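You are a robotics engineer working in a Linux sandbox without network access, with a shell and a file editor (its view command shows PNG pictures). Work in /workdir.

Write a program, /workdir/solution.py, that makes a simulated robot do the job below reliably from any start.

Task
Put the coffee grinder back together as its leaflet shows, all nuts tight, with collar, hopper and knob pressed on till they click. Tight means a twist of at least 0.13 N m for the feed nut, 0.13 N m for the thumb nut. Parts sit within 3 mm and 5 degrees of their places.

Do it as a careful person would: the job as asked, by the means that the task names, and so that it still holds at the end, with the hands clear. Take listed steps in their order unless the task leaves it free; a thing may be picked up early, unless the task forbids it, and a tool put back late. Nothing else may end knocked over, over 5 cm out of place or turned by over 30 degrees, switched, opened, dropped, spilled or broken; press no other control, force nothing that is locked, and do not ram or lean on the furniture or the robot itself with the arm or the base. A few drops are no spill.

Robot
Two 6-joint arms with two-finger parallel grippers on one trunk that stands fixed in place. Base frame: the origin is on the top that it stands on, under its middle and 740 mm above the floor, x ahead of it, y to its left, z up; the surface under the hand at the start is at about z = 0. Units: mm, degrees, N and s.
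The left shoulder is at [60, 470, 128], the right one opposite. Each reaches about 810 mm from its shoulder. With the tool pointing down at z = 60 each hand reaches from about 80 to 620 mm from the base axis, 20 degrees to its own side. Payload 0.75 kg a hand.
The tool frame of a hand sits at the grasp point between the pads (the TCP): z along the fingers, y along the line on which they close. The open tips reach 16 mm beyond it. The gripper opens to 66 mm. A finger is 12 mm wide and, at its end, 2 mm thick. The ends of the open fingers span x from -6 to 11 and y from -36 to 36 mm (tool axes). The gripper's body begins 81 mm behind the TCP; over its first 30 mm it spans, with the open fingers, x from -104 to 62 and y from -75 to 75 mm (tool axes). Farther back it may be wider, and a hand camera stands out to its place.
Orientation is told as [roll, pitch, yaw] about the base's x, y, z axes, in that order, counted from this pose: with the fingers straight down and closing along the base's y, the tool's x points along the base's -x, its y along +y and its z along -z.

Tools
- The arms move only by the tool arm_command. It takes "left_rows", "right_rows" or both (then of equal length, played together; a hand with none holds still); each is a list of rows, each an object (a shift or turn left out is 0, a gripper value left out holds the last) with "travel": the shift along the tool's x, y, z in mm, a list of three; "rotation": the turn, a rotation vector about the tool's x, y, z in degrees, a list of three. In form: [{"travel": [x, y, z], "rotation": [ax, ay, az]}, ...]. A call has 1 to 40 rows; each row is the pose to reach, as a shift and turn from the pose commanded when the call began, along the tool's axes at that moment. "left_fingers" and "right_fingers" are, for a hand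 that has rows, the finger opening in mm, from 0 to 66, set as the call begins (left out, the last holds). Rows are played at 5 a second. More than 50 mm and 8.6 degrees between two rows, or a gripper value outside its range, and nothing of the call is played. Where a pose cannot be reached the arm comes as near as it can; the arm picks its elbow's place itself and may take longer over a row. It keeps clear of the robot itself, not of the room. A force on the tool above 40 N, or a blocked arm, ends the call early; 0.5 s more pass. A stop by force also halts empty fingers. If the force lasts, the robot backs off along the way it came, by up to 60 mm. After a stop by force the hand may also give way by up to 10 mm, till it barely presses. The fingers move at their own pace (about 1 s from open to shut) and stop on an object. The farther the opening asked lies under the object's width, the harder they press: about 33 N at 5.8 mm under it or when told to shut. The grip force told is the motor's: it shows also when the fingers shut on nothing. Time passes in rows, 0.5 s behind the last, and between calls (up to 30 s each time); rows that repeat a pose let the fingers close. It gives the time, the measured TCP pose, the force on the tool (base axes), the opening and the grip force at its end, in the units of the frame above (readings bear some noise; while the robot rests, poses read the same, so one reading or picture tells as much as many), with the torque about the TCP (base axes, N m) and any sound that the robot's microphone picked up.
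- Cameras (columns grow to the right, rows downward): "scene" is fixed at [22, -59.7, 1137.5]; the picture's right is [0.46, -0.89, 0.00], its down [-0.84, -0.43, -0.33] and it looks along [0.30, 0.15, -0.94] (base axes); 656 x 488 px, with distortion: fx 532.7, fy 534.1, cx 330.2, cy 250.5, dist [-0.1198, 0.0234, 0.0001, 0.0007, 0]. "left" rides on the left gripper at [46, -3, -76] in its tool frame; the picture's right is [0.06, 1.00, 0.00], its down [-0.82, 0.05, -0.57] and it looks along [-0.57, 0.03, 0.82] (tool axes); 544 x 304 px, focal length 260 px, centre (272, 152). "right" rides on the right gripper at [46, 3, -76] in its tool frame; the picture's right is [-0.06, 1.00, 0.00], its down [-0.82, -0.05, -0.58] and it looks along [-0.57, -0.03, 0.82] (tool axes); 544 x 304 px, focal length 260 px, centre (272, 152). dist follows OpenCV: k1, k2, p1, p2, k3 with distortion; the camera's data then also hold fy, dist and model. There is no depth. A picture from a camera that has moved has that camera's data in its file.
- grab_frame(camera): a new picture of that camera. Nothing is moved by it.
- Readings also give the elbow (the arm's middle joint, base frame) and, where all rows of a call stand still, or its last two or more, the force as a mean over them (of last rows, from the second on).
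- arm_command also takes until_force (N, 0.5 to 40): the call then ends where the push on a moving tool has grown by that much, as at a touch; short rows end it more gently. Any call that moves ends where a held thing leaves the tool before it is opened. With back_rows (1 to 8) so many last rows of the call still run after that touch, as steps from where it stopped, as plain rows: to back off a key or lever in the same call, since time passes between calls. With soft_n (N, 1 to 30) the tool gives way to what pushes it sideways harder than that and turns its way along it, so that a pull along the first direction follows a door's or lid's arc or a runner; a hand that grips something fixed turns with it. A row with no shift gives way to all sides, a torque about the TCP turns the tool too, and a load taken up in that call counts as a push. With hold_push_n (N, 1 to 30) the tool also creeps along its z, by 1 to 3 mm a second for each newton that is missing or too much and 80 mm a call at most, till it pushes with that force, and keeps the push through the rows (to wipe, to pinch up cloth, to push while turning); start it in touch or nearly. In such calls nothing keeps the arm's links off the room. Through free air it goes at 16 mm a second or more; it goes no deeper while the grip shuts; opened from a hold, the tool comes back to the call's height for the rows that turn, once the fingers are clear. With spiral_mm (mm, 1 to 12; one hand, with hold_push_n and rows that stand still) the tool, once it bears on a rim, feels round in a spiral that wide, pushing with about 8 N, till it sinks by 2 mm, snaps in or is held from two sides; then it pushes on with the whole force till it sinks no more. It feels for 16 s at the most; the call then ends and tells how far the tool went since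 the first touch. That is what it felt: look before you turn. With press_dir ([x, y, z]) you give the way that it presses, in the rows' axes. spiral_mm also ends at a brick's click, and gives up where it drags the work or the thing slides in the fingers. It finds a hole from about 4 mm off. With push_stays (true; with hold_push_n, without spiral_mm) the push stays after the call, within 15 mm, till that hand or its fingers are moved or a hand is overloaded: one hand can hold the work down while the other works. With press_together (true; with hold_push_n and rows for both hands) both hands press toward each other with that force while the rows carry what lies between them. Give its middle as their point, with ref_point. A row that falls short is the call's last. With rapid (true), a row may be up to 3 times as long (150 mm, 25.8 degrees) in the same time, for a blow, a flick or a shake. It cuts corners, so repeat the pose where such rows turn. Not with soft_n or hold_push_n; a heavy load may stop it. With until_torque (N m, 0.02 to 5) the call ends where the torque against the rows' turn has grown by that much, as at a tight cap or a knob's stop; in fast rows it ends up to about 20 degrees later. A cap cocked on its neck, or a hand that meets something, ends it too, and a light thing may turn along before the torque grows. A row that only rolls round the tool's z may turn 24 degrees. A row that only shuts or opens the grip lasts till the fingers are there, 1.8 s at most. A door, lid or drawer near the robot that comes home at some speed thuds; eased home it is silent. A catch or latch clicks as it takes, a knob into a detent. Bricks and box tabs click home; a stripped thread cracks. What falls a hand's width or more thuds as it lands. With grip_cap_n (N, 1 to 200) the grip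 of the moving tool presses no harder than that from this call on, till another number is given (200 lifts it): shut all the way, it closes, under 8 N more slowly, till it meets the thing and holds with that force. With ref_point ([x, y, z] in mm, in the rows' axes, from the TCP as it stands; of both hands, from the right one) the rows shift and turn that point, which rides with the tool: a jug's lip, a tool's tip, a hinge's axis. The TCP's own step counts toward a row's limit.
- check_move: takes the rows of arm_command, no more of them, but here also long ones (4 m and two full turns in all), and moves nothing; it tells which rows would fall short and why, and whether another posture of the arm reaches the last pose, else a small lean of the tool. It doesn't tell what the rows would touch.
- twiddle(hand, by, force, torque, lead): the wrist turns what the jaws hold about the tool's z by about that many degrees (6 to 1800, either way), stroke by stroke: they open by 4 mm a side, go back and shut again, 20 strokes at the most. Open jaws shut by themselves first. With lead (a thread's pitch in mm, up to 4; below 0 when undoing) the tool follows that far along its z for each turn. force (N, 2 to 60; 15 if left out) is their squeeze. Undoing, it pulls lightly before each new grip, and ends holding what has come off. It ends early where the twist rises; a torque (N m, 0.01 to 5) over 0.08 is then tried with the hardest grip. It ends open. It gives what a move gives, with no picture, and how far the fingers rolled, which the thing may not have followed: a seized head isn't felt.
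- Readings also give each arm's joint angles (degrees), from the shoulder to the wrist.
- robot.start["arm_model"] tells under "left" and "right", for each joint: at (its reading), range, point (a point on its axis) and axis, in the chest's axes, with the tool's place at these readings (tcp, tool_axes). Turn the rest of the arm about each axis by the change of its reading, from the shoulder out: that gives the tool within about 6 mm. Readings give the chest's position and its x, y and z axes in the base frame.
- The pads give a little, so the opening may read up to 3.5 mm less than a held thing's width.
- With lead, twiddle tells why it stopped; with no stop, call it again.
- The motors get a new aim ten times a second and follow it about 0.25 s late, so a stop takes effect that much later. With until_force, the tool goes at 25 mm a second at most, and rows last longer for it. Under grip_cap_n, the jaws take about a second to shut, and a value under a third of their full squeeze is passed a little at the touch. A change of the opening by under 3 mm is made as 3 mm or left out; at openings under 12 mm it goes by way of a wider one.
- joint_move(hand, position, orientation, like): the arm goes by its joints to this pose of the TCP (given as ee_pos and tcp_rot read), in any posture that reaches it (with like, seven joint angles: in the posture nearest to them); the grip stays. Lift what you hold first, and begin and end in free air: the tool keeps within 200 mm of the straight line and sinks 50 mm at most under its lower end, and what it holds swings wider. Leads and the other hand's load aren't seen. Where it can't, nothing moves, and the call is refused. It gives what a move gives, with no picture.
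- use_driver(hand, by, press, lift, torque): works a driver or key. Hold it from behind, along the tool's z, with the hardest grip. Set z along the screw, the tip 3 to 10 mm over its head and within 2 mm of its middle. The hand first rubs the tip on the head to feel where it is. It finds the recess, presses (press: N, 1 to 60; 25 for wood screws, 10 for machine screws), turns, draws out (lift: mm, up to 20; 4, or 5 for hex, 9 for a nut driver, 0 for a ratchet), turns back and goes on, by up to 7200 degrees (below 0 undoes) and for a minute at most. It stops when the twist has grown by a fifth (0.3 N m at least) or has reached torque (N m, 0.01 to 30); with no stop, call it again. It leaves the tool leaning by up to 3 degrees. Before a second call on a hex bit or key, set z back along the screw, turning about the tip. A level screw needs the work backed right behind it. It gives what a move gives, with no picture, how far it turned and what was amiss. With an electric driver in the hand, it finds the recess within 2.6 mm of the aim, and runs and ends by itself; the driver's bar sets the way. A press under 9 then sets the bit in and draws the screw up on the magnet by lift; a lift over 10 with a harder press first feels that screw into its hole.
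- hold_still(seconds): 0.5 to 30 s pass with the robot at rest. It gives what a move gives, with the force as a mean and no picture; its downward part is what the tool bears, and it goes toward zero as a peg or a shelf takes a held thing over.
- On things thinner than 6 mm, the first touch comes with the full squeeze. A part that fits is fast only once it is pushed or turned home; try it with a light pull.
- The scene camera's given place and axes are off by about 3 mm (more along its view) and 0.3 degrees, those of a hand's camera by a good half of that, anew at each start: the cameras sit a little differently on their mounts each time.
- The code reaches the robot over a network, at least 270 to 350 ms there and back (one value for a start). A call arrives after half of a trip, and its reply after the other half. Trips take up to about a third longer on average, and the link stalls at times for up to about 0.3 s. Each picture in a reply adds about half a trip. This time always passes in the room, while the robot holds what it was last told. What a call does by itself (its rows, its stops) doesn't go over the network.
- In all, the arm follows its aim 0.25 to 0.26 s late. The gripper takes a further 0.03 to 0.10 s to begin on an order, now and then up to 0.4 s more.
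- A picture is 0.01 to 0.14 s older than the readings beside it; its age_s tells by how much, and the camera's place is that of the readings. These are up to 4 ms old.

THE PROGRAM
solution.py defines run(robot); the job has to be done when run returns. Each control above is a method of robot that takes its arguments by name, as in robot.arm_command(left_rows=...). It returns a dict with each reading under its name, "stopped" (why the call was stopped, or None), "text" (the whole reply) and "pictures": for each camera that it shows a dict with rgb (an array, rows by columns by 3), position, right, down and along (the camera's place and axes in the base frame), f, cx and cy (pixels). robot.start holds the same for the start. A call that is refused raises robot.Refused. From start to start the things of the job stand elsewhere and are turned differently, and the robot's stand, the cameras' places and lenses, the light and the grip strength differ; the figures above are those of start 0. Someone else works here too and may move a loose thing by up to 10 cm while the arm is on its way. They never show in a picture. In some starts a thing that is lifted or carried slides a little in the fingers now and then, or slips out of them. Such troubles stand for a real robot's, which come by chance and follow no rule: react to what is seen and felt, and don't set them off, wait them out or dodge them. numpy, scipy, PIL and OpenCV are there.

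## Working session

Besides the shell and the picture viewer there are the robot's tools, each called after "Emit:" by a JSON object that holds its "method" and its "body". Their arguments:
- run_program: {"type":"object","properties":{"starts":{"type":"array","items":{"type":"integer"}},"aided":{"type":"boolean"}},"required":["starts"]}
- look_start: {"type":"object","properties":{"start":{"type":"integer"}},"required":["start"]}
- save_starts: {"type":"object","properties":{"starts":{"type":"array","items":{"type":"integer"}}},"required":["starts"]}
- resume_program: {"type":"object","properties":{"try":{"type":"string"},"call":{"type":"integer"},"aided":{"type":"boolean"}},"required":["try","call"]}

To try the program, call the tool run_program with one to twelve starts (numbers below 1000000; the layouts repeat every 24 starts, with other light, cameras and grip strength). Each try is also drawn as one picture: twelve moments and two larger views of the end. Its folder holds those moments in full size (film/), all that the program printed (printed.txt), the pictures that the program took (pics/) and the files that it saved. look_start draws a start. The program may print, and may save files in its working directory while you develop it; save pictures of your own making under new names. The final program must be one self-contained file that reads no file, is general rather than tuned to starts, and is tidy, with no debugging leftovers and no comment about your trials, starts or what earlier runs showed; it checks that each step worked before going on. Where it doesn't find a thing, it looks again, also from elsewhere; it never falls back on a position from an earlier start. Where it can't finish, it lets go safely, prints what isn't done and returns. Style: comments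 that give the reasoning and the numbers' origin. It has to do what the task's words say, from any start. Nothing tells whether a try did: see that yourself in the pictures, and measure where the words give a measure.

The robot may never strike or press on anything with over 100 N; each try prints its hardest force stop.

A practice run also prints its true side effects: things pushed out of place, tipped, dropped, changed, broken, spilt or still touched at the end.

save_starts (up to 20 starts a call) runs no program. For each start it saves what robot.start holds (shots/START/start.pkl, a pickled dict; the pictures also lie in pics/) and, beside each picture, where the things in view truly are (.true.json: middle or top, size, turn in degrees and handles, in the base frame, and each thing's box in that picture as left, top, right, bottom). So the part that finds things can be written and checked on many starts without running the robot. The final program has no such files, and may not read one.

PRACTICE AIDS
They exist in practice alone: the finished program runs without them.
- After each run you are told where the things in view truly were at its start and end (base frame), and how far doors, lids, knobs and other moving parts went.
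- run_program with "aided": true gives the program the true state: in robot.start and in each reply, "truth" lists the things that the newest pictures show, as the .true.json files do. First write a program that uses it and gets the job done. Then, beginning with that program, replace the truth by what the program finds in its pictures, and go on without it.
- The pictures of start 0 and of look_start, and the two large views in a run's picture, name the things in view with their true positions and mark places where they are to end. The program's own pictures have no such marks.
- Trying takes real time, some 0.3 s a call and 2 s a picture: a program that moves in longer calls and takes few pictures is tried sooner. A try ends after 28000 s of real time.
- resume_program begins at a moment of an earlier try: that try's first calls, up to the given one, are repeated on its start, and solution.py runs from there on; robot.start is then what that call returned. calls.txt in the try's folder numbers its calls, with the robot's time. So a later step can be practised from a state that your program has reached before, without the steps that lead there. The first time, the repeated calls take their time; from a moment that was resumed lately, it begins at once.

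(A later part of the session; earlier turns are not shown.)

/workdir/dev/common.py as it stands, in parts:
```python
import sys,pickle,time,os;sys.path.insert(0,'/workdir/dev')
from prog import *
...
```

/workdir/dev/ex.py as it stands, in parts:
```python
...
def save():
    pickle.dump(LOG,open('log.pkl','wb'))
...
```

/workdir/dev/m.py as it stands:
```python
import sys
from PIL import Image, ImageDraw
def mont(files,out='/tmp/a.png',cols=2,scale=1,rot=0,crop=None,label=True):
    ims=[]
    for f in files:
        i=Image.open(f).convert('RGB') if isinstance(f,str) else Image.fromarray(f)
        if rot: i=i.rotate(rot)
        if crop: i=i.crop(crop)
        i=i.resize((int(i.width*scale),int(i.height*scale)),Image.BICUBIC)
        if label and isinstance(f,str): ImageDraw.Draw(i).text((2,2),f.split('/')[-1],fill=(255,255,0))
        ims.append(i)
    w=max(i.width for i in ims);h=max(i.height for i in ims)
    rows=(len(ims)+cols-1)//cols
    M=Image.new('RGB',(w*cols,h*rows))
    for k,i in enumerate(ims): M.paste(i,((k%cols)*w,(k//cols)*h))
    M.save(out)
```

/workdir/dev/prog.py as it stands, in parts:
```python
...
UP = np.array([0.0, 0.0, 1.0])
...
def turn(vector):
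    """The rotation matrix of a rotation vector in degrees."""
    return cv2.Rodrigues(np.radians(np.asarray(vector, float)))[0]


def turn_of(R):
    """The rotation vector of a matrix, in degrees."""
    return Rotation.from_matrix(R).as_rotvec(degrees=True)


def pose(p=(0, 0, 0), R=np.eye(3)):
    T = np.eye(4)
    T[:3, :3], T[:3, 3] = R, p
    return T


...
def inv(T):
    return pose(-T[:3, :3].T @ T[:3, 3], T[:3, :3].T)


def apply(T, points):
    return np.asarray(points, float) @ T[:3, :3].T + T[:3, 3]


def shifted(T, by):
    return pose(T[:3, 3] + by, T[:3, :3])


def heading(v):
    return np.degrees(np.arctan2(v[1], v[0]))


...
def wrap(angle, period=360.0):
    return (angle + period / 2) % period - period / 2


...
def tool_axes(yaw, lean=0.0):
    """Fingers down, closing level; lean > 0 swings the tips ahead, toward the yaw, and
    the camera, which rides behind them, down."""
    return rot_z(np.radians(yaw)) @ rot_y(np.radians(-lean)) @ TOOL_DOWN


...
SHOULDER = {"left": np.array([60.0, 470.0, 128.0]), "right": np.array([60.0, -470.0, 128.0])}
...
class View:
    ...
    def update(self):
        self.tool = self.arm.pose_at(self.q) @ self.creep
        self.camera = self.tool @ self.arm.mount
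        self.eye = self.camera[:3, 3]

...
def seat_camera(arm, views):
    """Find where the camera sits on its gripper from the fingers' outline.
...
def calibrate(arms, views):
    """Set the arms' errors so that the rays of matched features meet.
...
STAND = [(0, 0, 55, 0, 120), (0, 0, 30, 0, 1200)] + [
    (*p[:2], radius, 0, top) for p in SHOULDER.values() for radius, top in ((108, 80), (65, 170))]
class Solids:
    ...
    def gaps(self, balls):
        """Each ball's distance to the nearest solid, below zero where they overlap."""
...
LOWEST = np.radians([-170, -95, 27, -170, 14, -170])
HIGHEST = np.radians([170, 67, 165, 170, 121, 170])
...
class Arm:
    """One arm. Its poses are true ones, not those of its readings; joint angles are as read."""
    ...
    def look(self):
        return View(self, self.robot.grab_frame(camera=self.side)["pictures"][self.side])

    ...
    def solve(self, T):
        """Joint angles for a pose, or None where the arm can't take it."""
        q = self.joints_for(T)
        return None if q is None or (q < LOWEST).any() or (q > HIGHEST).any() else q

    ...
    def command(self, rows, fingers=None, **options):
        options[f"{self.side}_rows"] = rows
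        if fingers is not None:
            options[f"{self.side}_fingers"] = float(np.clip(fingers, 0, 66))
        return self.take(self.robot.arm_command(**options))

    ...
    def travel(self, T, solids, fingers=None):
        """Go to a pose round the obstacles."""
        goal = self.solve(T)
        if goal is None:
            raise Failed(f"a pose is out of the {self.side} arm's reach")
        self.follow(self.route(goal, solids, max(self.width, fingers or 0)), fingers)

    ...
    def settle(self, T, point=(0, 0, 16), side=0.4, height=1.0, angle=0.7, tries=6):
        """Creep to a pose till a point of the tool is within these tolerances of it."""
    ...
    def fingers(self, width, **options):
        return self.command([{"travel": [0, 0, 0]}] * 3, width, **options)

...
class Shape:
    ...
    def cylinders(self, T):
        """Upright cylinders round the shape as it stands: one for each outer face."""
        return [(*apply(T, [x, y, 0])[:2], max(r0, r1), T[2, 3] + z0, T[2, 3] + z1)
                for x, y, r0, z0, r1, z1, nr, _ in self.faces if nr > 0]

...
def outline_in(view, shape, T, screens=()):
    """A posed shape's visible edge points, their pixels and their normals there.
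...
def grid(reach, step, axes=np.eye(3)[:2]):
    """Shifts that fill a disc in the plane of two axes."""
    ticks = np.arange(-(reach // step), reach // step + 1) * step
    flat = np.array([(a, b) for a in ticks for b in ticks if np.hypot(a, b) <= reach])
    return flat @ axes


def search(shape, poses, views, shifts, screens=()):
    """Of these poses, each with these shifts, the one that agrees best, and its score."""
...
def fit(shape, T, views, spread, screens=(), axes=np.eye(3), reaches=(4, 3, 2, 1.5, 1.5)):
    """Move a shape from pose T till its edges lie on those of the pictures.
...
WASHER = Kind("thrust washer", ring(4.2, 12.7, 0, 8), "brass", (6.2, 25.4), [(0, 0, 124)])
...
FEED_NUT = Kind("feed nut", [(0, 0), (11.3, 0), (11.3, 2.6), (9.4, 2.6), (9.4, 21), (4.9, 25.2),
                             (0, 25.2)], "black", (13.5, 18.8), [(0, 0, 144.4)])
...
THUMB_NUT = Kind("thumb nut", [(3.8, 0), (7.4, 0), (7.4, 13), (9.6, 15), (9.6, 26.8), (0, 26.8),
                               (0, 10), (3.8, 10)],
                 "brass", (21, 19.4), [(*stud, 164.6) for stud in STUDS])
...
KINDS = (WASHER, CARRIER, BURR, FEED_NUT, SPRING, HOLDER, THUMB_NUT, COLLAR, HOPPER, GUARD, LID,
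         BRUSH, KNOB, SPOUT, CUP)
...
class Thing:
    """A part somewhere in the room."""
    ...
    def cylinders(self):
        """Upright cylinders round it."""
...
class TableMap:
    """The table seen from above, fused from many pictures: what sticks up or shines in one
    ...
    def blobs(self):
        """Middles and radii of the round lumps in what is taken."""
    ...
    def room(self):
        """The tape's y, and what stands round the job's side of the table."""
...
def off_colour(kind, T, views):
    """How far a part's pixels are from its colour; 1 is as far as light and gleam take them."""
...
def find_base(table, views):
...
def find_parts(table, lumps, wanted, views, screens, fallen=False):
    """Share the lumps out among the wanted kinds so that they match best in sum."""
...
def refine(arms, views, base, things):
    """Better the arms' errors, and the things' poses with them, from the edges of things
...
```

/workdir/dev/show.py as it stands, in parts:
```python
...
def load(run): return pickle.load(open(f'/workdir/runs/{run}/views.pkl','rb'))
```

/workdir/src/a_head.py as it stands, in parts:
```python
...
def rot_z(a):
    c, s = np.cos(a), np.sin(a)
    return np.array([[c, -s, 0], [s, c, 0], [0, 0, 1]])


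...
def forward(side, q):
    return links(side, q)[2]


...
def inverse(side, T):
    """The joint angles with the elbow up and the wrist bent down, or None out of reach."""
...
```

```bash
cd /workdir; cat > src/h_plan.py <<'E'

# ------------------------------------------------------------------ planning

GRIP = np.array([3.7, 0.0, 13.0])  # the middle of the pads, 3 mm from their tips
NUT_GRIP = np.array([0.0, 0.0, 13.0])  # a nut has to lie on the axis that the wrist turns round
NO_LOAD = np.zeros((0, 4))


def merit(arm, poses, solids, width, enough=10.0):
    """How well the hand suits in all these poses, or -inf where it doesn't fit at all.

    Room counts up to enough; a stretched elbow or a joint near its end counts against it.
    """
    worst = np.inf
    for T in poses:
        q = arm.solve(T)
        if q is None:
            return -np.inf
        # The bigger balls stand for parts whose shape is known less well.
        balls = arm.balls(q, width, NO_LOAD) * [1, 1, 1, 1.3]
        gap = solids.gaps(balls).min()
        if gap < 0 or (balls[:, 2] - balls[:, 3]).min() < 0.3:
            return -np.inf
        cramped = np.maximum(15 - np.degrees(np.minimum(q - LOWEST, HIGHEST - q)), 0).sum()
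        twisted = np.degrees(abs(q[3]) + 0.3 * abs(q[5]))
        worst = min(worst, min(gap, enough) - 0.2 * cramped - 0.02 * twisted)
    return worst


class Grasp:
    """A way to take a thing: the hand's yaw and lean, and the point on the thing's axis."""

    def __init__(self, thing, yaw, lean, height, width):
        self.thing, self.yaw, self.lean, self.height, self.width = thing, yaw, lean, height, width
        self.first_yaw = heading(thing.pose[:3, 2])
        self.opening = min(66.0, width + 16)

    @property
    def tool(self):
        """The hand's pose; it follows the thing as that is measured anew."""
        thing, yaw = self.thing, self.yaw
        if 20 < thing.tilt < 160:
            yaw += wrap(heading(thing.pose[:3, 2]) - self.first_yaw, 180)
        R = tool_axes(yaw, self.lean)
        on_axis = thing.kind in NUTS and thing.tilt < 20 and not self.lean
        return pose(apply(thing.pose, [0, 0, self.height]) - R @ (NUT_GRIP if on_axis else GRIP), R)

    @property
    def hold(self):
        """The thing's pose in the hand."""
        return inv(self.tool) @ self.thing.pose

    def backed(self, by=None):
        """The hand drawn back along its fingers; by default to where it takes its last look."""
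        return self.tool @ pose((0, 0, -(by or 40 + self.thing.shape.height - self.height)))


def grasps(arm, thing, solids):
    """The ways in which the arm can take a loose thing, the best first."""
    kind, shape = thing.kind, thing.shape
    leans = (0, 12, -12, 24, -24, 36, -36, 45, 54)
    if thing.tilt < 20:
        ways = [(yaw, kind.grip_height, kind.grip_width) for yaw in range(0, 360, 15)]
    else:
        along = heading(thing.pose[:3, 2])
        ways = ([(along + k, kind.grip_height, kind.grip_width) for k in (0, 180)]
                + [(along + k, shape.height / 2, shape.height) for k in (90, 270)])
    found = []
    for (yaw, height, width), lean in itertools.product(ways, leans):
        grasp = Grasp(thing, yaw, lean, height, width)
        poses = [grasp.tool, grasp.backed(20), grasp.backed()]
        grasp.merit = merit(arm, poses, solids, grasp.opening)
        if grasp.merit == -np.inf and arm.solve(poses[0]) is not None:
            grasp.opening = min(66.0, width + 7)
            grasp.merit = merit(arm, poses, solids, grasp.opening) - 6
        if grasp.merit > -np.inf:
            grasp.merit -= 0.1 * abs(lean)
            found.append(grasp)
    return sorted(found, key=lambda g: -g.merit)


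def best_spin(arm, goal, hold, spins, way_in, solids, width):
    """Of a goal's spins about the upright, the one at which the hand suits best, on the
    way in and at its end. Returns its merit and the goal so spun."""
    best = -np.inf, None
    for spin in spins:
        spun = pose(goal[:3, 3], turn(spin * UP) @ goal[:3, :3])
        tool = spun @ inv(hold)
        best = max(best, (merit(arm, [shifted(tool, by) for by in way_in], solids, width), spun),
                   key=lambda b: b[0])
    return best


def best_pair(options, rate):
    """The grasp that suits best together with what is to follow; rate tells that from a hold.

    Returns the sum of both merits, the grasp and what rate gave.
    """
    best, known = (-np.inf, None, None), {}
    for grasp in options:
        hold = grasp.hold
        # A round thing is held alike whenever its axis lies alike in the hand.
        key = tuple(np.round(hold[:3, 2 if grasp.thing.kind.round else slice(3)].ravel(), 1))
        if key not in known and grasp.merit + 10 > best[0]:
            known[key] = rate(hold, grasp.width)
            best = max(best, (grasp.merit + known[key][0], grasp, known[key][1]), key=lambda b: b[0])
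    return best


def load_of(shape, hold):
    """A held shape as balls in the tool frame."""
    points = apply(hold, shape.rims[0][::3])
    return np.column_stack([points, np.ones(len(points))])
E
cat > src/i_job.py <<'E'

# ------------------------------------------------------------------- the job

# Where the hands look from, and their turn and lean there: five ways at each station show
# the whole table and bring out every joint's error.
STATIONS = {"left": ((250, 440), (430, 300), (180, 240), (290, 100)),
            "right": ((280, -280), (400, -170), (190, -150))}
GLANCES = ((-120, 5), (-65, -15), (-10, 10), (45, -12), (100, 12))
PARKS = {"left": pose((250, 410, 310), tool_axes(0)), "right": pose((250, -470, 310), tool_axes(0))}
# Till the room has been seen: everything under 200 mm, and the nearest that walls may be.
UNSEEN = Solids(STAND, [(pose((300, 0, 100)), (300, 700, 100)),
                        (pose((300, 675, 400)), (900, 100, 900)),
                        (pose((810, 0, 400)), (100, 900, 900))])


class Lost(Failed):
    """A part isn't where it was thought to be."""


class Job:
    def __init__(self, robot):
        self.arms = [Arm(robot, side) for side in ("left", "right")]
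        self.left, self.right = self.arms
        self.room, self.grinder, self.loose = UNSEEN, None, []

    def solids(self, without=None):
        around = self.room + Solids([c for thing in self.loose if thing is not without
                                     for c in thing.cylinders()])
        return around + self.grinder.solids() if self.grinder else around

    def park(self, arm):
        if np.linalg.norm(arm.tool[:3, 3] - PARKS[arm.side][:3, 3]) > 40:
            arm.travel(PARKS[arm.side], self.solids(), 66)

    def use(self, arm):
        """Only one arm at a time works over the table."""
        for other in self.arms:
            if other is not arm:
                self.park(other)

    # ---- looking

    def survey(self):
        views, solids = [], self.solids()
        for arm, mirror in ((self.right, 1), (self.left, -1)):
            self.use(arm)
            for k, station in enumerate(STATIONS[arm.side]):
                outward = heading(station - SHOULDER[arm.side][:2])
                for turned, lean in GLANCES[::1 if k % 2 else -1]:
                    T = pose((*station, 270), tool_axes(outward + mirror * turned, lean))
                    q = arm.solve(T)
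                    if q is not None and arm.gap(q, solids, 66) > 0:
                        arm.travel(T, solids, 66)
                        views.append(arm.look())
        return views

    def find(self, table, views, wanted, fallen=False):
        fixed = self.room + self.grinder.solids()
        lumps = [(point, radius) for point, radius in table.blobs()
                 if fixed.gaps(np.array([[*point, 0]]))[0] > 5 and radius < 70
                 and point[1] > self.tape - 60]
        return find_parts(table, lumps, wanted, views, [self.grinder.screen], fallen)

    def begin(self):
        views = self.survey()
        for arm in self.arms:
            own = [view for view in views if view.arm is arm]
            seat_camera(arm, own)
            arm.white = np.median([np.median(view.rgb[view.free > 0], 0) for view in own], 0)
        calibrate(self.arms, views)
        table = TableMap(views)
        self.tape, self.room = table.room()
        self.grinder = find_base(table, views)
        self.loose = self.find(table, views, [kind for kind in KINDS for _ in kind.seats])
        refine(self.arms, views, self.grinder, self.loose)

    def locate(self, thing, view, reach=6):
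        """Measure a loose thing anew in a close picture."""
        screens = [self.grinder.screen] + [
            other.screen for other in self.loose
            if other is not thing and np.linalg.norm(other.middle - thing.middle) < 120]
        poses = [thing.pose]
        if thing.tilt > 20 or not thing.kind.round:
            yaws = [-10, -5, 0, 5, 10] + [170, 180, 190] * (thing.tilt > 20)
            poses = [pose(thing.middle, turn(yaw * UP)) @ shifted(thing.pose, -thing.middle)
                     for yaw in yaws]
        T, score = search(thing.shape, poses, [view], grid(reach, 1), screens)
        T, share, _ = fit(thing.shape, T, [view], (2, 2, 0.3, 0, 0, 4), screens)
        note("locate", thing.kind.name, score, share, T[:3, 3] - thing.pose[:3, 3],
             off_colour(thing.kind, T, [view]), view=view, items=[(thing.shape, T)])
        if score < 0.25 or share < 0.45:
            raise Lost(f"the {thing.kind.name} is not where it was")
        thing.pose = T

    def locate_grinder(self, view, screens=()):
        grinder = self.grinder
        T, score = search(grinder.shape, [grinder.pose], [view], grid(5, 1), screens)
        T, share, error = fit(grinder.shape, T, [view], (2, 2, 0.5, 0, 0, 1), screens)
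        note("grinder", score, share, T[:3, 3] - grinder.pose[:3, 3],
             heading(T[:, 0]) - heading(grinder.pose[:, 0]), error[[0, 1, 2, 5]],
             view=view, items=[(grinder.shape, T)] + list(screens), screens=screens)
        grinder.pose = T

    def measure_hold(self, view, kind, hold):
        """Where a part sits in the hand. The pads keep it in their middle plane, but it may
        slide along them and swing about the line between them."""
        axes = view.tool[:3, :3]
        pivot = apply(view.tool, GRIP)
        start = view.tool @ hold
        poses = [pose(pivot, turn(k * axes[:, 1])) @ shifted(start, -pivot) for k in (0, -4, 4)]
        T, score = search(kind.shape, poses, [view], grid(3, 0.5, axes.T[:1].repeat(2, 0) * [[1], [0]]))
        T, share, error = fit(kind.shape, T, [view], (2, 0.5, 1, 1, 3, 1.5), axes=axes)
        new = inv(view.tool) @ T
        note("hold", kind.name, score, share, new[:3, 3] - hold[:3, 3],
             turn_of(new[:3, :3] @ hold[:3, :3].T), error, view=view, items=[(kind.shape, T)])
        return new

    # ---- taking

    def take(self, arm, grasp):
        """Pick a loose thing up. Returns its pose in the hand."""
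        thing = grasp.thing
        self.use(arm)
        arm.travel(grasp.backed(), self.solids(), grasp.opening)
        self.locate(thing, arm.look())
        arm.line(grasp.backed(12))
        note("near", inv(grasp.backed(12))[:3] @ arm.tool[:, 3])
        arm.settle(grasp.backed(12), GRIP, 1.0, 2.0, 1.5, 3)
        arm.line(grasp.tool, pace=0.3)
        note("down", inv(grasp.tool)[:3] @ arm.tool[:, 3])
        arm.settle(grasp.tool, GRIP, 1.0, 0.8, 1.5, 3)
        before = arm.tool
        arm.fingers(0)
        note("shut", arm.width, grasp.width, inv(grasp.tool)[:3] @ arm.tool[:, 3],
             inv(before)[:3] @ arm.tool[:, 3])
        hold = inv(arm.tool) @ thing.pose
        hold[1, 3] -= apply(hold, [0, 0, grasp.height])[1]
        self.loose.remove(thing)
        arm.load = load_of(thing.shape, hold)
        arm.line(shifted(arm.tool, 30 * UP), pace=0.4)
        return self.measure_hold(arm.look(), thing.kind, hold)
E
python - <<'E'
s=open('/workdir/src/f_parts.py').read()
s+='NUTS = (FEED_NUT, THUMB_NUT)\n'
open('/workdir/src/f_parts.py','w').write(s)
E
cat > dev/build.py <<'E'
import glob
src=''.join(open(f).read() for f in sorted(glob.glob('/workdir/src/*.py')))
open('/workdir/dev/prog.py','w').write(src+'\n\ndef note(*a,**k): pass\n')
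E
cat > dev/dbg.py <<'E'
"""Development helpers: notes, overlays, checkpoints."""
import sys,pickle,io,os,json,time;sys.path.insert(0,'/workdir/dev')
import prog
from prog import *
from rec import Rec
from PIL import Image
np.set_printoptions(precision=1,suppress=True,linewidth=200)
class G: robot=None;log=None
def fmt(a):
    if isinstance(a,(float,np.floating)): return f'{a:.2f}'
    if isinstance(a,np.ndarray): return '['+' '.join(f'{x:.1f}' for x in a.ravel())+']'
    return str(a)
def draw(view,items,screens=(),k=2):
    im=cv2.resize(view.rgb,None,fx=k,fy=k,interpolation=cv2.INTER_CUBIC)
    if im.mean()<100: im=(255*(im/255.)**0.7).astype(np.uint8)
    for i,((sh,T),col) in enumerate(zip(items,[(0,255,0),(255,0,255),(0,255,255)]*9)):
        _,uv,n=outline_in(view,sh,T,screens if i==0 else ())
        for p in (uv+.5)*k-.5: cv2.circle(im,tuple(np.round(p*8).astype(int)),6,col,-1,cv2.LINE_AA,3)
    return im[::-1,::-1]
def note(*a,view=None,items=(),screens=(),show=False):
    line=f'{G.robot.n} '+' '.join(map(fmt,a))
    if show or G.loud: print(line)
    G.log.write(line+'\n');G.log.flush()
    if view is not None: Image.fromarray(draw(view,items,screens)).save(f'n{G.robot.n:04d}_{a[0]}.jpg',quality=88)
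class P(pickle.Pickler):
    def persistent_id(s,o):
        if isinstance(o,Kind): return KINDS.index(o)
        if isinstance(o,Rec): return 'robot'
class U(pickle.Unpickler):
    def persistent_load(s,i): return G.robot if i=='robot' else KINDS[i]
def dump(o,f):
    with open(f,'wb') as h: P(h).dump(o)
def undump(f): return U(open(f,'rb')).load()
def mark(job,name,**extra):
    dump((job,extra),f'ck{G.robot.n:04d}.pkl');note('MARK',name)
def setup(robot,loud=False):
    G.robot=Rec(robot);G.log=open('log.txt','w');G.loud=loud;prog.note=note;prog.mark=mark;return G.robot
def resume(run,n):
    job,extra=undump(f'/workdir/runs/{run}/ck{n:04d}.pkl');G.robot.n=n
    for t in job.loose: t.shape=t.kind.shape
    return job,extra
E
cat > dev/rec.py <<'E'
"""Recording wrapper round the robot (development only)."""
import numpy as np
class Rec:
    def __init__(s,robot):
        s._r=robot;s.n=0;s.Refused=robot.Refused;s.start=robot.start;s.f=open('replies.txt','w')
    def __getattr__(s,name):
        if name.startswith('_'): raise AttributeError(name)
        f=getattr(s._r,name)
        def call(**k):
            r=f(**k);s.n+=1
            if name!='grab_frame':
                s.f.write(f"--- {s.n} {name} { {a:(len(b) if a.endswith('rows') else b) for a,b in k.items()} }\n{r['text']}\n");s.f.flush()
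            return r
        return call
    def __getstate__(s): return {'n':s.n}
    def __setstate__(s,d): s.__dict__.update(d)
E
cat > solution.py <<'E'
import sys; sys.path.insert(0,'/workdir/dev')
from dbg import *
def run(robot):
    robot=setup(robot,True);job=Job(robot);job.begin();mark(job,'begun')
    print(len(job.loose))
    arm=job.left;thing=[t for t in job.loose if t.kind is WASHER][0]
    goal=job.grinder.pose@WASHER.seats[0];S=job.solids(thing)
    m,g,goal=best_pair(grasps(arm,thing,S),lambda hold,w:best_spin(arm,goal,hold,range(0,360,15),np.outer([0,15,45],UP),S,w+4))
    note('plan',m,g.yaw,g.lean,g.merit)
    hold=job.take(arm,g)
    arm.travel(shifted(goal@inv(hold),43*UP),job.solids())
    v=arm.look();hold=job.measure_hold(v,WASHER,hold);job.locate_grinder(v,[(WASHER.shape,v.tool@hold)])
    mark(job,'hover',hold=hold,goal=goal)
E
python dev/build.py
```

```text
(no output)
```

Emit:
{"method": "run_program", "body": {"starts": [0]}}

```text
start 0: the program ran to its end; ended at 191 s after 80 calls; force stops 0; side effects: gr washer is still touched; picture: runs/016_start0/film.png
truly, at the start (base frame, mm): grinder motor base middle [315.0, 67.0, 88.0], turned 91.0 degrees; thrust washer middle [423.0, 463.0, 4.0], turned 69.0 degrees; burr carrier middle [177.0, 326.0, 6.0], turned 45.0 degrees; lower burr middle [132.0, 170.0, 4.0], turned 175.0 degrees; die spring middle [276.0, 280.0, 8.0], turned 89.0 degrees; die spring middle [409.0, 538.0, 8.0], turned -146.0 degrees; die spring middle [256.0, 418.0, 8.0], turned -59.0 degrees; upper burr holder middle [382.0, 274.0, 17.0], turned -129.0 degrees; bean guard middle [135.0, 15.0, 11.0], turned 105.0 degrees; hopper lid middle [318.0, -289.0, 15.0], turned -136.0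 degrees; grounds spout middle [443.0, 114.0, 21.0], turned -70.0 degrees; cleaning brush middle [406.0, -103.0, 34.0], turned -165.0 degrees; dosing cup middle [465.0, -178.0, 28.0], turned 102.0 degrees; feed nut middle [237.0, 204.0, 13.0], turned -142.0 degrees; thumb nut middle [591.0, -40.0, 10.0], turned 97.0 degrees; thumb nut middle [511.0, 128.0, 10.0], turned -69.0 degrees
truly, at the end (base frame, mm): grinder motor base middle [315.0, 67.0, 88.0], turned 91.0 degrees; thrust washer middle [280.0, 66.0, 169.0], turned 14.0 degrees; burr carrier middle [177.0, 326.0, 6.0], turned 45.0 degrees; lower burr middle [132.0, 170.0, 4.0], turned 175.0 degrees; die spring middle [409.0, 538.0, 8.0], turned -146.0 degrees; upper burr holder middle [382.0, 274.0, 17.0], turned -129.0 degrees; bean guard middle [135.0, 15.0, 11.0], turned 105.0 degrees; hopper lid middle [318.0, -289.0, 15.0], turned -136.0 degrees; grounds spout middle [443.0, 114.0, 21.0], turned -70.0 degrees; cleaning brush middle [406.0, -103.0, 34.0], turned -165.0 degrees; dosing cup middle [465.0, -178.0, 28.0], turned 102.0 degrees; feed nut middle [237.0, 204.0, 13.0], turned -142.0 degrees; thumb nut middle [591.0, -40.0, 10.0], turned 97.0 degrees; thumb nut middle [511.0, 128.0, 10.0], turned -69.0 degrees; thumb nut middle [91.0, -101.0, 10.0], turned -16.0 degrees; grind collar middle [212.0, -155.0, 7.0], turned 90.0 degrees
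66 MARK begun
19
66 plan 11.75 0 0 9.96
69 locate thrust washer 0.66 0.84 [0.3 0.6 -0.0] 2.71
70 near [-0.5 0.9 -2.6]
72 down [-0.6 -1.0 -0.5]
76 shut 23.80 25.40 [0.0 0.5 0.7] [-0.2 -0.2 -0.2]
78 hold thrust washer 0.56 0.73 [0.7 0.4 -0.3] [0.2 0.7 -0.0] [0.3 0.1 0.5 0.9 1.1 1.5]
80 hold thrust washer 0.60 0.68 [0.0 0.0 -0.2] [0.3 -0.1 -0.0] [0.3 0.1 0.5 0.9 1.1 1.5]
80 grinder 0.58 0.71 [-0.0 0.4 -0.7] -0.04 [0.1 0.1 0.2 0.1]
80 MARK hover
```

```bash
cd /workdir/runs/016_start0; ls; tail -4 calls.txt; tail -22 replies.txt; cd ../../dev; python -c "
from m import mont
import glob
mont(sorted(glob.glob('/workdir/runs/016_start0/n*.jpg')),cols=2,scale=.7)"
```

```text
calls.txt
ck0066.pkl
ck0080.pkl
film
film.png
log.txt
n0069_locate.jpg
n0078_hold.jpg
n0080_grinder.jpg
n0080_hold.jpg
pics
printed.txt
replies.txt
solution.py
77 184.3 s arm_command
78 184.7 s grab_frame
79 190.8 s arm_command
80 191.1 s grab_frame
chest axes: [[1.0, 0.0, 0.0], [0.0, 1.0, 0.0], [0.0, 0.0, 1.0]]
--- 79 arm_command {'left_rows': 25}
t: 190.8
left_ee_pos: [278.9, 57.3, 182.8]
left_tcp_rot: [-1.0, -1.5, -59.1]
left_wrist_force: [8.2, -16.6, 3.5]
left_torque: [0.29, 0.13, 0.01]
left_gripper_width: 23.8
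left_gripper_force: 33.2
left_joint angles: [61.7, 20.7, 0.0, 70.3, 0.9, 87.6, 2.4]
left_elbow: [136.8, 328.1, 388.0]
right_ee_pos: [245.2, -469.6, 312.1]
right_tcp_rot: [0.1, -1.2, 0.1]
right_wrist_force: [-0.4, -0.4, 0.0]
right_torque: [-0.02, 0.0, -0.01]
right_gripper_width: 66.0
right_gripper_force: 0.1
right_joint angles: [0.0, -30.9, 0.0, 102.3, 0.1, 107.5, -0.1]
right_elbow: [-43.1, -469.9, 415.9]
left joints allow a turn about the tool's z of: [170.0, -170.0]
chest position: [0.1, -0.0, 128.0]
chest axes: [[1.0, 0.0, 0.0], [0.0, 1.0, 0.0], [0.0, 0.0, 1.0]]
```

View /tmp/a.png

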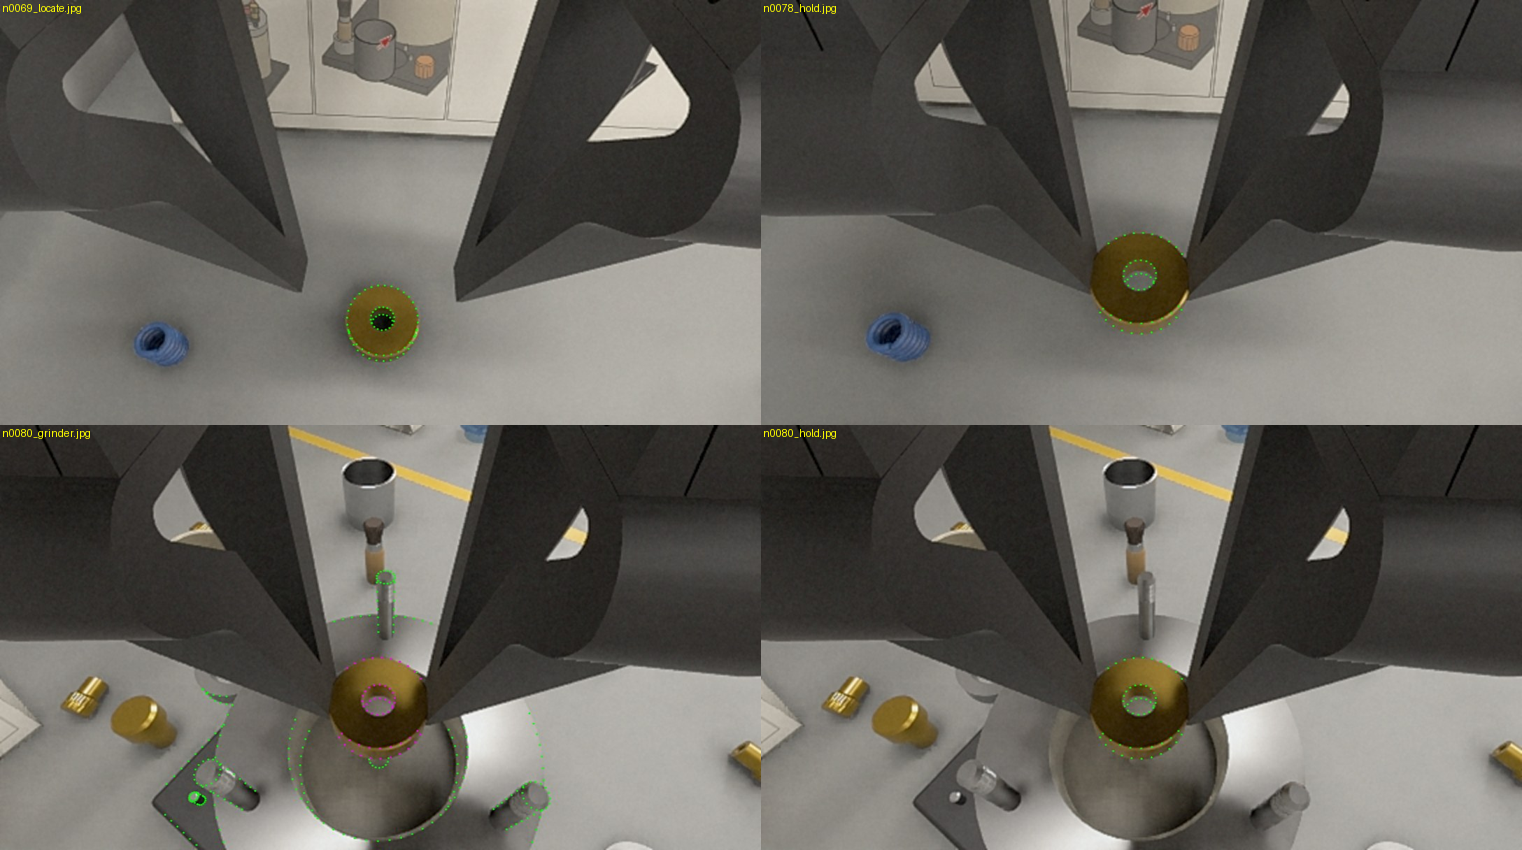

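```bash
cd /workdir; cat > solution.py <<'E'
import sys; sys.path.insert(0,'/workdir/dev')
from dbg import *
def run(robot):
    robot=setup(robot,True);job,x=resume('016_start0',80);arm=job.left;hold=x['hold']
    seat=job.grinder.pose@WASHER.seats[0];goal=pose(seat[:3,3],x['goal'][:3,:3]);tool=goal@inv(hold)
    def where(s): 
        P=arm.tool@hold;note(s,P[:3,3]-goal[:3,3],turn_of(P[:3,:3]@goal[:3,:3].T),arm.force,arm.reply['stopped'])
    where('hover')
    arm.line(shifted(tool,34*UP),pace=.3);where('line')
    arm.settle(shifted(tool,34*UP),hold[:3,3],.3,1.5,.7);where('settled')
    for z in (28,22,17,12,6,0,-3):
        arm.line(shifted(tool,z*UP),pace=.3);where(z)
    v=arm.look();hold=job.measure_hold(v,WASHER,hold)
    arm.fingers(30);where('open')
    arm.line(shifted(tool,50*UP),pace=.4)
    v=arm.look();job.grinder.add(Thing(WASHER,WASHER.seats[0]));job.locate_grinder(v)
E
```

```text
(no output)
```

Emit:
{"method": "resume_program", "body": {"try": "016_start0", "call": 80}}

```text
start 0: the program ran to its end; ended at 209 s after 13 calls; force stops 0; side effects: none; picture: runs/017_start0/film.png
truly, at the start (base frame, mm): grinder motor base middle [315.0, 67.0, 88.0], turned 91.0 degrees; thrust washer middle [423.0, 463.0, 4.0], turned 69.0 degrees; burr carrier middle [177.0, 326.0, 6.0], turned 45.0 degrees; lower burr middle [132.0, 170.0, 4.0], turned 175.0 degrees; die spring middle [276.0, 280.0, 8.0], turned 89.0 degrees; die spring middle [409.0, 538.0, 8.0], turned -146.0 degrees; die spring middle [256.0, 418.0, 8.0], turned -59.0 degrees; upper burr holder middle [382.0, 274.0, 17.0], turned -129.0 degrees; bean guard middle [135.0, 15.0, 11.0], turned 105.0 degrees; hopper lid middle [318.0, -289.0, 15.0],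 turned -136.0 degrees; grounds spout middle [443.0, 114.0, 21.0], turned -70.0 degrees; cleaning brush middle [406.0, -103.0, 34.0], turned -165.0 degrees; dosing cup middle [465.0, -178.0, 28.0], turned 102.0 degrees; feed nut middle [237.0, 204.0, 13.0], turned -142.0 degrees; thumb nut middle [591.0, -40.0, 10.0], turned 97.0 degrees; thumb nut middle [511.0, 128.0, 10.0], turned -69.0 degrees
truly, at the end (base frame, mm): grinder motor base middle [315.0, 67.0, 88.0], turned 91.0 degrees; thrust washer middle [281.0, 66.0, 129.0], turned 14.0 degrees; burr carrier middle [177.0, 326.0, 6.0], turned 45.0 degrees; lower burr middle [132.0, 170.0, 4.0], turned 175.0 degrees; die spring middle [276.0, 280.0, 8.0], turned 89.0 degrees; die spring middle [409.0, 538.0, 8.0], turned -146.0 degrees; upper burr holder middle [382.0, 274.0, 17.0], turned -129.0 degrees; bean guard middle [135.0, 15.0, 11.0], turned 105.0 degrees; hopper lid middle [318.0, -289.0, 15.0], turned -136.0 degrees; grounds spout middle [443.0, 114.0, 21.0], turned -70.0 degrees; cleaning brush middle [406.0, -103.0, 34.0], turned -165.0 degrees; dosing cup middle [465.0, -178.0, 28.0], turned 102.0 degrees; feed nut middle [237.0, 204.0, 13.0], turned -142.0 degrees; thumb nut middle [591.0, -40.0, 10.0], turned 97.0 degrees; thumb nut middle [511.0, 128.0, 10.0], turned -69.0 degrees; thumb nut middle [91.0, -101.0, 10.0], turned -16.0 degrees
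80 hover [-0.1 -1.3 40.9] [0.3 0.1 0.1] [8.2 -16.6 3.5] None
81 line [-0.6 0.7 35.6] [0.1 -0.1 -0.2] [8.0 -15.2 4.1] None
82 settled [-0.1 0.1 34.8] [-0.3 -0.3 -0.1] [7.2 -13.8 3.6] None
83 28 [-0.3 -1.0 30.9] [-0.7 -0.0 0.1] [-1.6 2.0 1.4] None
84 22 [0.2 0.1 22.1] [-0.1 -0.0 0.1] [2.3 -2.1 4.3] None
85 17 [0.2 -0.0 17.5] [-0.1 -0.0 0.0] [3.1 -4.3 6.5] None
86 12 [0.0 0.1 12.8] [-0.3 -0.1 -0.0] [2.8 -3.4 5.8] None
87 6 [0.0 0.1 5.9] [0.1 -0.1 -0.0] [1.9 -2.6 5.1] None
88 0 [0.2 -0.4 1.0] [0.4 0.1 -0.0] [4.1 -6.3 14.6] None
89 -3 [0.3 -0.5 1.0] [-0.6 -0.4 0.0] [5.5 -10.5 8.6] None
90 hold thrust washer 0.28 0.61 [0.4 0.1 -0.5] [0.1 1.3 -0.0] [0.3 0.1 0.5 0.9 1.1 1.5]
91 open [-0.4 0.3 0.4] [0.5 0.4 0.0] [5.1 -9.2 1.9] None
93 grinder 0.64 0.67 [0.3 0.1 0.1] -0.04 [0.1 0.1 0.1 0.1]
```

```bash
cd /workdir; cat > solution.py <<'E'
import sys; sys.path.insert(0,'/workdir/dev')
from dbg import *
def run(robot):
    robot=setup(robot,True);job,x=resume('016_start0',80);arm=job.left;hold=x['hold']
    seat=job.grinder.pose@WASHER.seats[0];goal=pose(seat[:3,3],x['goal'][:3,:3]);tool=goal@inv(hold)
    def where(s): 
        P=arm.tool@hold;note(s,P[:3,3]-goal[:3,3],turn_of(P[:3,:3]@goal[:3,:3].T),arm.force,arm.reply['stopped'],arm.reply['t'])
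    for off,push in (((1.5,1.5),5),((-2,0),3),((0,-1.2),8)):
        arm.line(shifted(tool,(*off,34)),pace=.3)
        arm.settle(shifted(tool,(*off,34)),hold[:3,3],.3,1.5,.7);where('settled')
        r=arm.command([{'travel':[0,0,0]}]*5,hold_push_n=push,spiral_mm=3);where('spiral')
        print([l for l in r['text'].split('\n') if not l.startswith(('left_','right_','chest','t:'))])
        arm.command([{'travel':[0,0,0]}]*2);where('after')
        arm.line(shifted(tool,41*UP),pace=.3);where('up')
        v=arm.look();hold=job.measure_hold(v,WASHER,hold);job.locate_grinder(v,[(WASHER.shape,v.tool@hold)]);tool=goal@inv(hold)
E
```

```text
(no output)
```

Emit:
{"method": "resume_program", "body": {"try": "016_start0", "call": 80}}

```text
start 0: the program ran to its end; ended at 285 s after 33 calls; force stops 0; side effects: gr washer is still touched; picture: runs/018_start0/film.png
truly, at the start (base frame, mm): grinder motor base middle [315.0, 67.0, 88.0], turned 91.0 degrees; thrust washer middle [423.0, 463.0, 4.0], turned 69.0 degrees; burr carrier middle [177.0, 326.0, 6.0], turned 45.0 degrees; lower burr middle [132.0, 170.0, 4.0], turned 175.0 degrees; die spring middle [276.0, 280.0, 8.0], turned 89.0 degrees; die spring middle [409.0, 538.0, 8.0], turned -146.0 degrees; die spring middle [256.0, 418.0, 8.0], turned -59.0 degrees; upper burr holder middle [382.0, 274.0, 17.0], turned -129.0 degrees; bean guard middle [135.0, 15.0, 11.0], turned 105.0 degrees; hopper lid middle [318.0, -289.0, 15.0], turned -136.0 degrees; grounds spout middle [443.0, 114.0, 21.0], turned -70.0 degrees; cleaning brush middle [406.0, -103.0, 34.0], turned -165.0 degrees; dosing cup middle [465.0, -178.0, 28.0], turned 102.0 degrees; feed nut middle [237.0,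 204.0, 13.0], turned -142.0 degrees; thumb nut middle [591.0, -40.0, 10.0], turned 97.0 degrees; thumb nut middle [511.0, 128.0, 10.0], turned -69.0 degrees
truly, at the end (base frame, mm): grinder motor base middle [315.0, 67.0, 88.0], turned 91.0 degrees; thrust washer middle [281.0, 66.0, 144.0], turned 13.0 degrees; burr carrier middle [177.0, 326.0, 6.0], turned 45.0 degrees; lower burr middle [132.0, 170.0, 4.0], turned 175.0 degrees; die spring middle [409.0, 538.0, 8.0], turned -146.0 degrees; upper burr holder middle [382.0, 274.0, 17.0], turned -129.0 degrees; bean guard middle [135.0, 15.0, 11.0], turned 105.0 degrees; hopper lid middle [318.0, -289.0, 15.0], turned -136.0 degrees; grounds spout middle [443.0, 114.0, 21.0], turned -70.0 degrees; cleaning brush middle [406.0, -103.0, 34.0], turned -165.0 degrees; dosing cup middle [465.0, -178.0, 28.0], turned 102.0 degrees; feed nut middle [237.0, 204.0, 13.0], turned -142.0 degrees; thumb nut middle [591.0, -40.0, 10.0], turned 97.0 degrees; thumb nut middle [511.0, 128.0, 10.0], turned -69.0 degrees; thumb nut middle [91.0, -101.0, 10.0], turned -16.0 degrees; grind collar middle [212.0, -155.0, 7.0], turned 90.0 degrees
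87 settled [1.0 1.9 33.3] [0.2 0.1 -0.3] [-2.9 6.1 -0.9] None 200.10
88 spiral [1.2 -1.5 -0.6] [-0.7 0.0 -0.5] [5.2 -10.3 17.6] None 220.10
["left joints allow a turn about the tool's z of: [170.0, -170.0]", 'the left tool went since the first touch: [0.8, -0.5, -1.7]']
89 after [1.2 -1.5 -0.6] [-0.7 -0.0 -0.5] [6.0 -8.1 16.2] None 221.30
90 up [-0.6 2.0 30.4] [1.2 0.2 -0.3] [-2.0 2.7 -7.8] None 223.50
91 hold thrust washer 0.50 0.65 [-0.3 0.3 0.3] [-0.2 -2.9 -0.0] [0.4 0.1 0.6 0.8 1.2 1.5]
91 grinder 0.63 0.64 [0.3 0.2 -0.1] -0.06 [0.1 0.1 0.1 0.1]
98 settled [-2.2 0.4 33.4] [-0.1 -0.0 0.0] [9.2 -16.9 3.5] None 233.00
99 spiral [1.4 -2.1 -0.8] [-2.3 -1.1 -0.0] [4.0 -6.7 4.8] stopped in row 5 (left hand): it sank and bears again, or is held from two sides; the commanded pose is now the measured one 247.20
["left joints allow a turn about the tool's z of: [170.0, -170.0]", 'the left tool went since the first touch: [3.8, -1.8, -30.0]', 'stopped in row 5 (left hand): it sank and bears again, or is held from two sides; the commanded pose is now the measured one']
100 after [1.4 -2.1 -0.7] [-2.3 -1.1 -0.0] [3.9 -6.1 4.7] None 248.50
101 up [0.9 0.3 32.6] [0.8 0.2 0.0] [-6.5 14.0 -6.4] None 250.90
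102 hold thrust washer 0.53 0.65 [-0.5 -0.0 0.7] [0.1 -2.0 0.0] [0.4 0.1 0.6 0.8 1.2 1.5]
102 grinder 0.65 0.62 [-0.2 -0.2 -0.0] 0.23 [0.1 0.1 0.1 0.1]
109 settled [-0.3 -0.9 34.9] [-0.2 0.1 -0.1] [0.9 -0.8 -4.6] None 260.20
110 spiral [0.8 -2.0 -1.5] [-3.0 -1.6 0.1] [0.1 8.8 16.2] None 280.60
["left joints allow a turn about the tool's z of: [170.0, -170.0]", 'the left tool went since the first touch: [-0.2, -0.1, 0.0]']
111 after [0.8 -2.0 -1.5] [-3.0 -1.6 0.2] [-1.3 10.5 17.4] None 281.90
112 up [0.8 -1.8 13.2] [2.5 1.5 -0.2] [-7.2 16.6 -6.0] None 284.50
113 hold thrust washer 0.48 0.52 [-0.3 -0.3 -0.1] [-0.6 -2.7 -0.2] [0.4 0.1 0.6 0.9 1.5 1.5]
113 grinder 0.58 0.50 [0.1 -0.0 -0.2] -0.13 [0.1 0.0 0.1 0.1]
```

```bash
cd /workdir; cat > solution.py <<'E'
import sys; sys.path.insert(0,'/workdir/dev')
from dbg import *
def run(robot):
    robot=setup(robot,True);job,x=resume('016_start0',80);arm=job.left
    rng=np.random.default_rng(0);D=[]
    arm.line(shifted(arm.tool,25*UP));arm.line(shifted(arm.tool,-15*UP),pace=.3)
    C=forward('left',arm.q-sag('left',arm.q)+arm.lag*PLAY);qc=inverse('left',C)
    def go(qn,n=2):
        nonlocal C,qc
        N=forward('left',qn);st=inv(C)@N;q0=arm.q.copy()
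        arm.command([{'travel':st[:3,3].tolist(),'rotation':turn_of(st[:3,:3]).tolist()}]*n)
        D.append(np.r_[np.degrees(qn-qc),np.degrees(arm.q-q0),arm.force,np.degrees(qn-arm.q)]);C=N;qc=qn
    for k in range(4): go(qc)
    for k in range(12): go(qc+np.radians(rng.normal(0,.25,6)*[0,0,0,1,1,0]))
    for k in range(8): go(qc+np.radians(rng.normal(0,.25,6)*[0,0,0,1,1,0]),5)
    for k in range(10): go(qc+np.radians(rng.normal(0,.15,6)*[1,0,0,0,0,0]))
    np.set_printoptions(precision=2)
    for d in D: print(d[[0,3,4]],'->',d[6:12],d[12:15].round())
E
```

```text
(no output)
```

Emit:
{"method": "resume_program", "body": {"try": "016_start0", "call": 80}}

```text
start 0: the program ran to its end; ended at 241 s after 36 calls; force stops 0; side effects: gr washer is still touched; picture: runs/019_start0/film.png
truly, at the start (base frame, mm): grinder motor base middle [315.0, 67.0, 88.0], turned 91.0 degrees; thrust washer middle [423.0, 463.0, 4.0], turned 69.0 degrees; burr carrier middle [177.0, 326.0, 6.0], turned 45.0 degrees; lower burr middle [132.0, 170.0, 4.0], turned 175.0 degrees; die spring middle [276.0, 280.0, 8.0], turned 89.0 degrees; die spring middle [409.0, 538.0, 8.0], turned -146.0 degrees; die spring middle [256.0, 418.0, 8.0], turned -59.0 degrees; upper burr holder middle [382.0, 274.0, 17.0], turned -129.0 degrees; bean guard middle [135.0, 15.0, 11.0], turned 105.0 degrees; hopper lid middle [318.0, -289.0, 15.0], turned -136.0 degrees; grounds spout middle [443.0, 114.0, 21.0], turned -70.0 degrees; cleaning brush middle [406.0, -103.0, 34.0], turned -165.0 degrees; dosing cup middle [465.0, -178.0, 28.0], turned 102.0 degrees; feed nut middle [237.0, 204.0, 13.0], turned -142.0 degrees; thumb nut middle [591.0, -40.0, 10.0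], turned 97.0 degrees; thumb nut middle [511.0, 128.0, 10.0], turned -69.0 degrees
truly, at the end (base frame, mm): grinder motor base middle [315.0, 67.0, 88.0], turned 91.0 degrees; thrust washer middle [276.0, 61.0, 186.0], turned 14.0 degrees; burr carrier middle [177.0, 326.0, 6.0], turned 45.0 degrees; lower burr middle [132.0, 170.0, 4.0], turned 175.0 degrees; die spring middle [276.0, 280.0, 8.0], turned 89.0 degrees; die spring middle [409.0, 538.0, 8.0], turned -146.0 degrees; upper burr holder middle [382.0, 274.0, 17.0], turned -129.0 degrees; bean guard middle [135.0, 15.0, 11.0], turned 105.0 degrees; hopper lid middle [318.0, -289.0, 15.0], turned -136.0 degrees; grounds spout middle [443.0, 114.0, 21.0], turned -70.0 degrees; cleaning brush middle [406.0, -103.0, 34.0], turned -165.0 degrees; dosing cup middle [465.0, -178.0, 28.0], turned 102.0 degrees; feed nut middle [237.0, 204.0, 13.0], turned -142.0 degrees; thumb nut middle [591.0, -40.0, 10.0], turned 97.0 degrees; thumb nut middle [511.0, 128.0, 10.0], turned -69.0 degrees; thumb nut middle [91.0, -101.0, 10.0], turned -16.0 degrees
[0. 0. 0.] -> [-0.01 -0.01  0.02  0.   -0.01 -0.01] [  6. -11.   4.]
[0. 0. 0.] -> [ 0.01 -0.02  0.01 -0.    0.01  0.01] [  6. -12.   2.]
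[0. 0. 0.] -> [-0.01 -0.11  0.15  0.   -0.14 -0.  ] [  6. -10.   2.]
[0. 0. 0.] -> [ 0.01 -0.02  0.01 -0.    0.01  0.01] [  6. -10.   1.]
[ 0.    0.03 -0.13] -> [-0.12 -0.04  0.44  0.22 -0.7  -0.12] [ 3. -6. -1.]
[ 0.   -0.32 -0.16] -> [-0.02 -0.02 -0.05 -0.1   0.06 -0.02] [ 2. -3. -4.]
[ 0.   -0.18 -0.14] -> [-0.    0.02 -0.1  -0.3   0.07  0.  ] [-2.  3. -7.]
[ 0.    0.34 -0.17] -> [ 0.02 -0.11  0.12  0.01 -0.31  0.02] [  4. -10.   2.]
[ 0.   -0.23 -0.11] -> [ 0.01  0.01 -0.08 -0.    0.06  0.01] [ 3. -5. -2.]
[0.   0.14 0.05] -> [-0.03 -0.08  0.04  0.01 -0.07 -0.03] [ 4. -6.  0.]
[ 0.    0.37 -0.31] -> [-0.01  0.03 -0.09  0.32 -0.33 -0.01] [ 3. -7.  0.]
[ 0.   -0.08  0.36] -> [ 0.03 -0.04  0.08 -0.01  0.16  0.03] [ 1. -2. -4.]
[ 0.  -0.3 -0. ] -> [ 0.01 -0.02 -0.03 -0.    0.05  0.01] [ 1. -2. -3.]
[ 0.    0.17 -0.3 ] -> [ 0.04 -0.01 -0.01  0.   -0.07  0.04] [ 0. -2. -4.]
[ 0.   -0.12  0.08] -> [ 0.    0.   -0.08  0.    0.08 -0.  ] [ 2. -4. -2.]
[ 0.   -0.55  0.01] -> [ 0.01 -0.11  0.12 -0.5  -0.13  0.03] [ 3. -4. -1.]
[ 0.   -0.33 -0.17] -> [-0.06  0.04 -0.17 -0.29  0.12 -0.15] [ 1. -2. -1.]
[ 0.   -0.16 -0.09] -> [ 0.02 -0.05 -0.03  0.   -0.02  0.02] [-0.  1. -3.]
[ 0.    0.32 -0.19] -> [-0.01 -0.03 -0.04 -0.   -0.02  0.09] [ 1. -1. -1.]
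[ 0.   -0.18  0.06] -> [ 0.03  0.04 -0.13 -0.1  -0.01  0.04] [ 1. -2. -0.]
[ 0.   -0.35  0.13] -> [-0.02 -0.15  0.4  -0.38 -0.67 -0.08] [  8. -12.   5.]
[ 0.   -0.32 -0.18] -> [ 0.   -0.   -0.03 -0.4   0.01  0.02] [-0. -1. -4.]
[ 0.    0.03 -0.02] -> [ 0.01  0.01 -0.1  -0.    0.08  0.01] [ 1. -1. -3.]
[0.   0.18 0.21] -> [ 0.02 -0.01 -0.11 -0.    0.11  0.01] [ 0. -2. -2.]
[0.12 0.   0.  ] -> [ 0.01 -0.07  0.07  0.   -0.1   0.01] [ 0. -1. -3.]
[-0.21  0.    0.  ] -> [ 0.01 -0.02 -0.03 -0.    0.05  0.  ] [ 0. -0. -3.]
[0.05 0.   0.  ] -> [ 0.03 -0.02 -0.03 -0.    0.05  0.03] [ 0. -1. -4.]
[-0.35  0.    0.  ] -> [-0.07 -0.04 -0.02 -0.01  0.35  0.02] [-3.  7. -6.]
[0.05 0.   0.  ] -> [ 0.01  0.01 -0.07 -0.01  0.07  0.2 ] [-3.  5. -4.]
[-0.04  0.    0.  ] -> [-0.01  0.02 -0.07  0.    0.05 -0.01] [ 2. -4.  1.]
[0.05 0.   0.  ] -> [-0.03 -0.11  0.15  0.01 -0.14 -0.03] [ 2. -3.  1.]
[-0.08  0.    0.  ] -> [0. 0. 0. 0. 0. 0.] [  5. -10.   4.]
[0.25 0.   0.  ] -> [-0.01 -0.03  0.05  0.   -0.02 -0.  ] [ 2. -3. -0.]
[0.09 0.   0.  ] -> [ 0.    0.   -0.02  0.    0.02 -0.  ] [ 1. -2. -1.]
```

```bash
cd /workdir; cat > solution.py <<'E'
import sys; sys.path.insert(0,'/workdir/dev')
from dbg import *
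def run(robot):
    robot=setup(robot,True);job,x=resume('016_start0',80);arm=job.left
    np.set_printoptions(precision=2)
    T0=arm.tool;q0=arm.q.copy();R=rot_z(q0[0])
    def w(s): print(s,np.degrees(arm.q-q0)[[0,1,2,4]],((arm.tool[:3,3]-T0[:3,3])@R).round(1),(arm.force@R).round(),arm.reply['t'])
    def go(z,n=2,r=0): arm.command([{'travel':[r,0,z]}]*n);w(f'go {z} {r} {n}')
    go(-30,4);go(0);go(0)
    for s in (2,8): arm.take(robot.hold_still(seconds=s));w('hold')
    go(0);go(0,20);go(0);go(20,3);go(0);go(0)
    for s in (2,8): arm.take(robot.hold_still(seconds=s));w('hold')
    go(0);go(0,20);go(0)
    for k in range(10): go(1)
    for k in range(10): go(0,2,.5)
E
```

```text
(no output)
```

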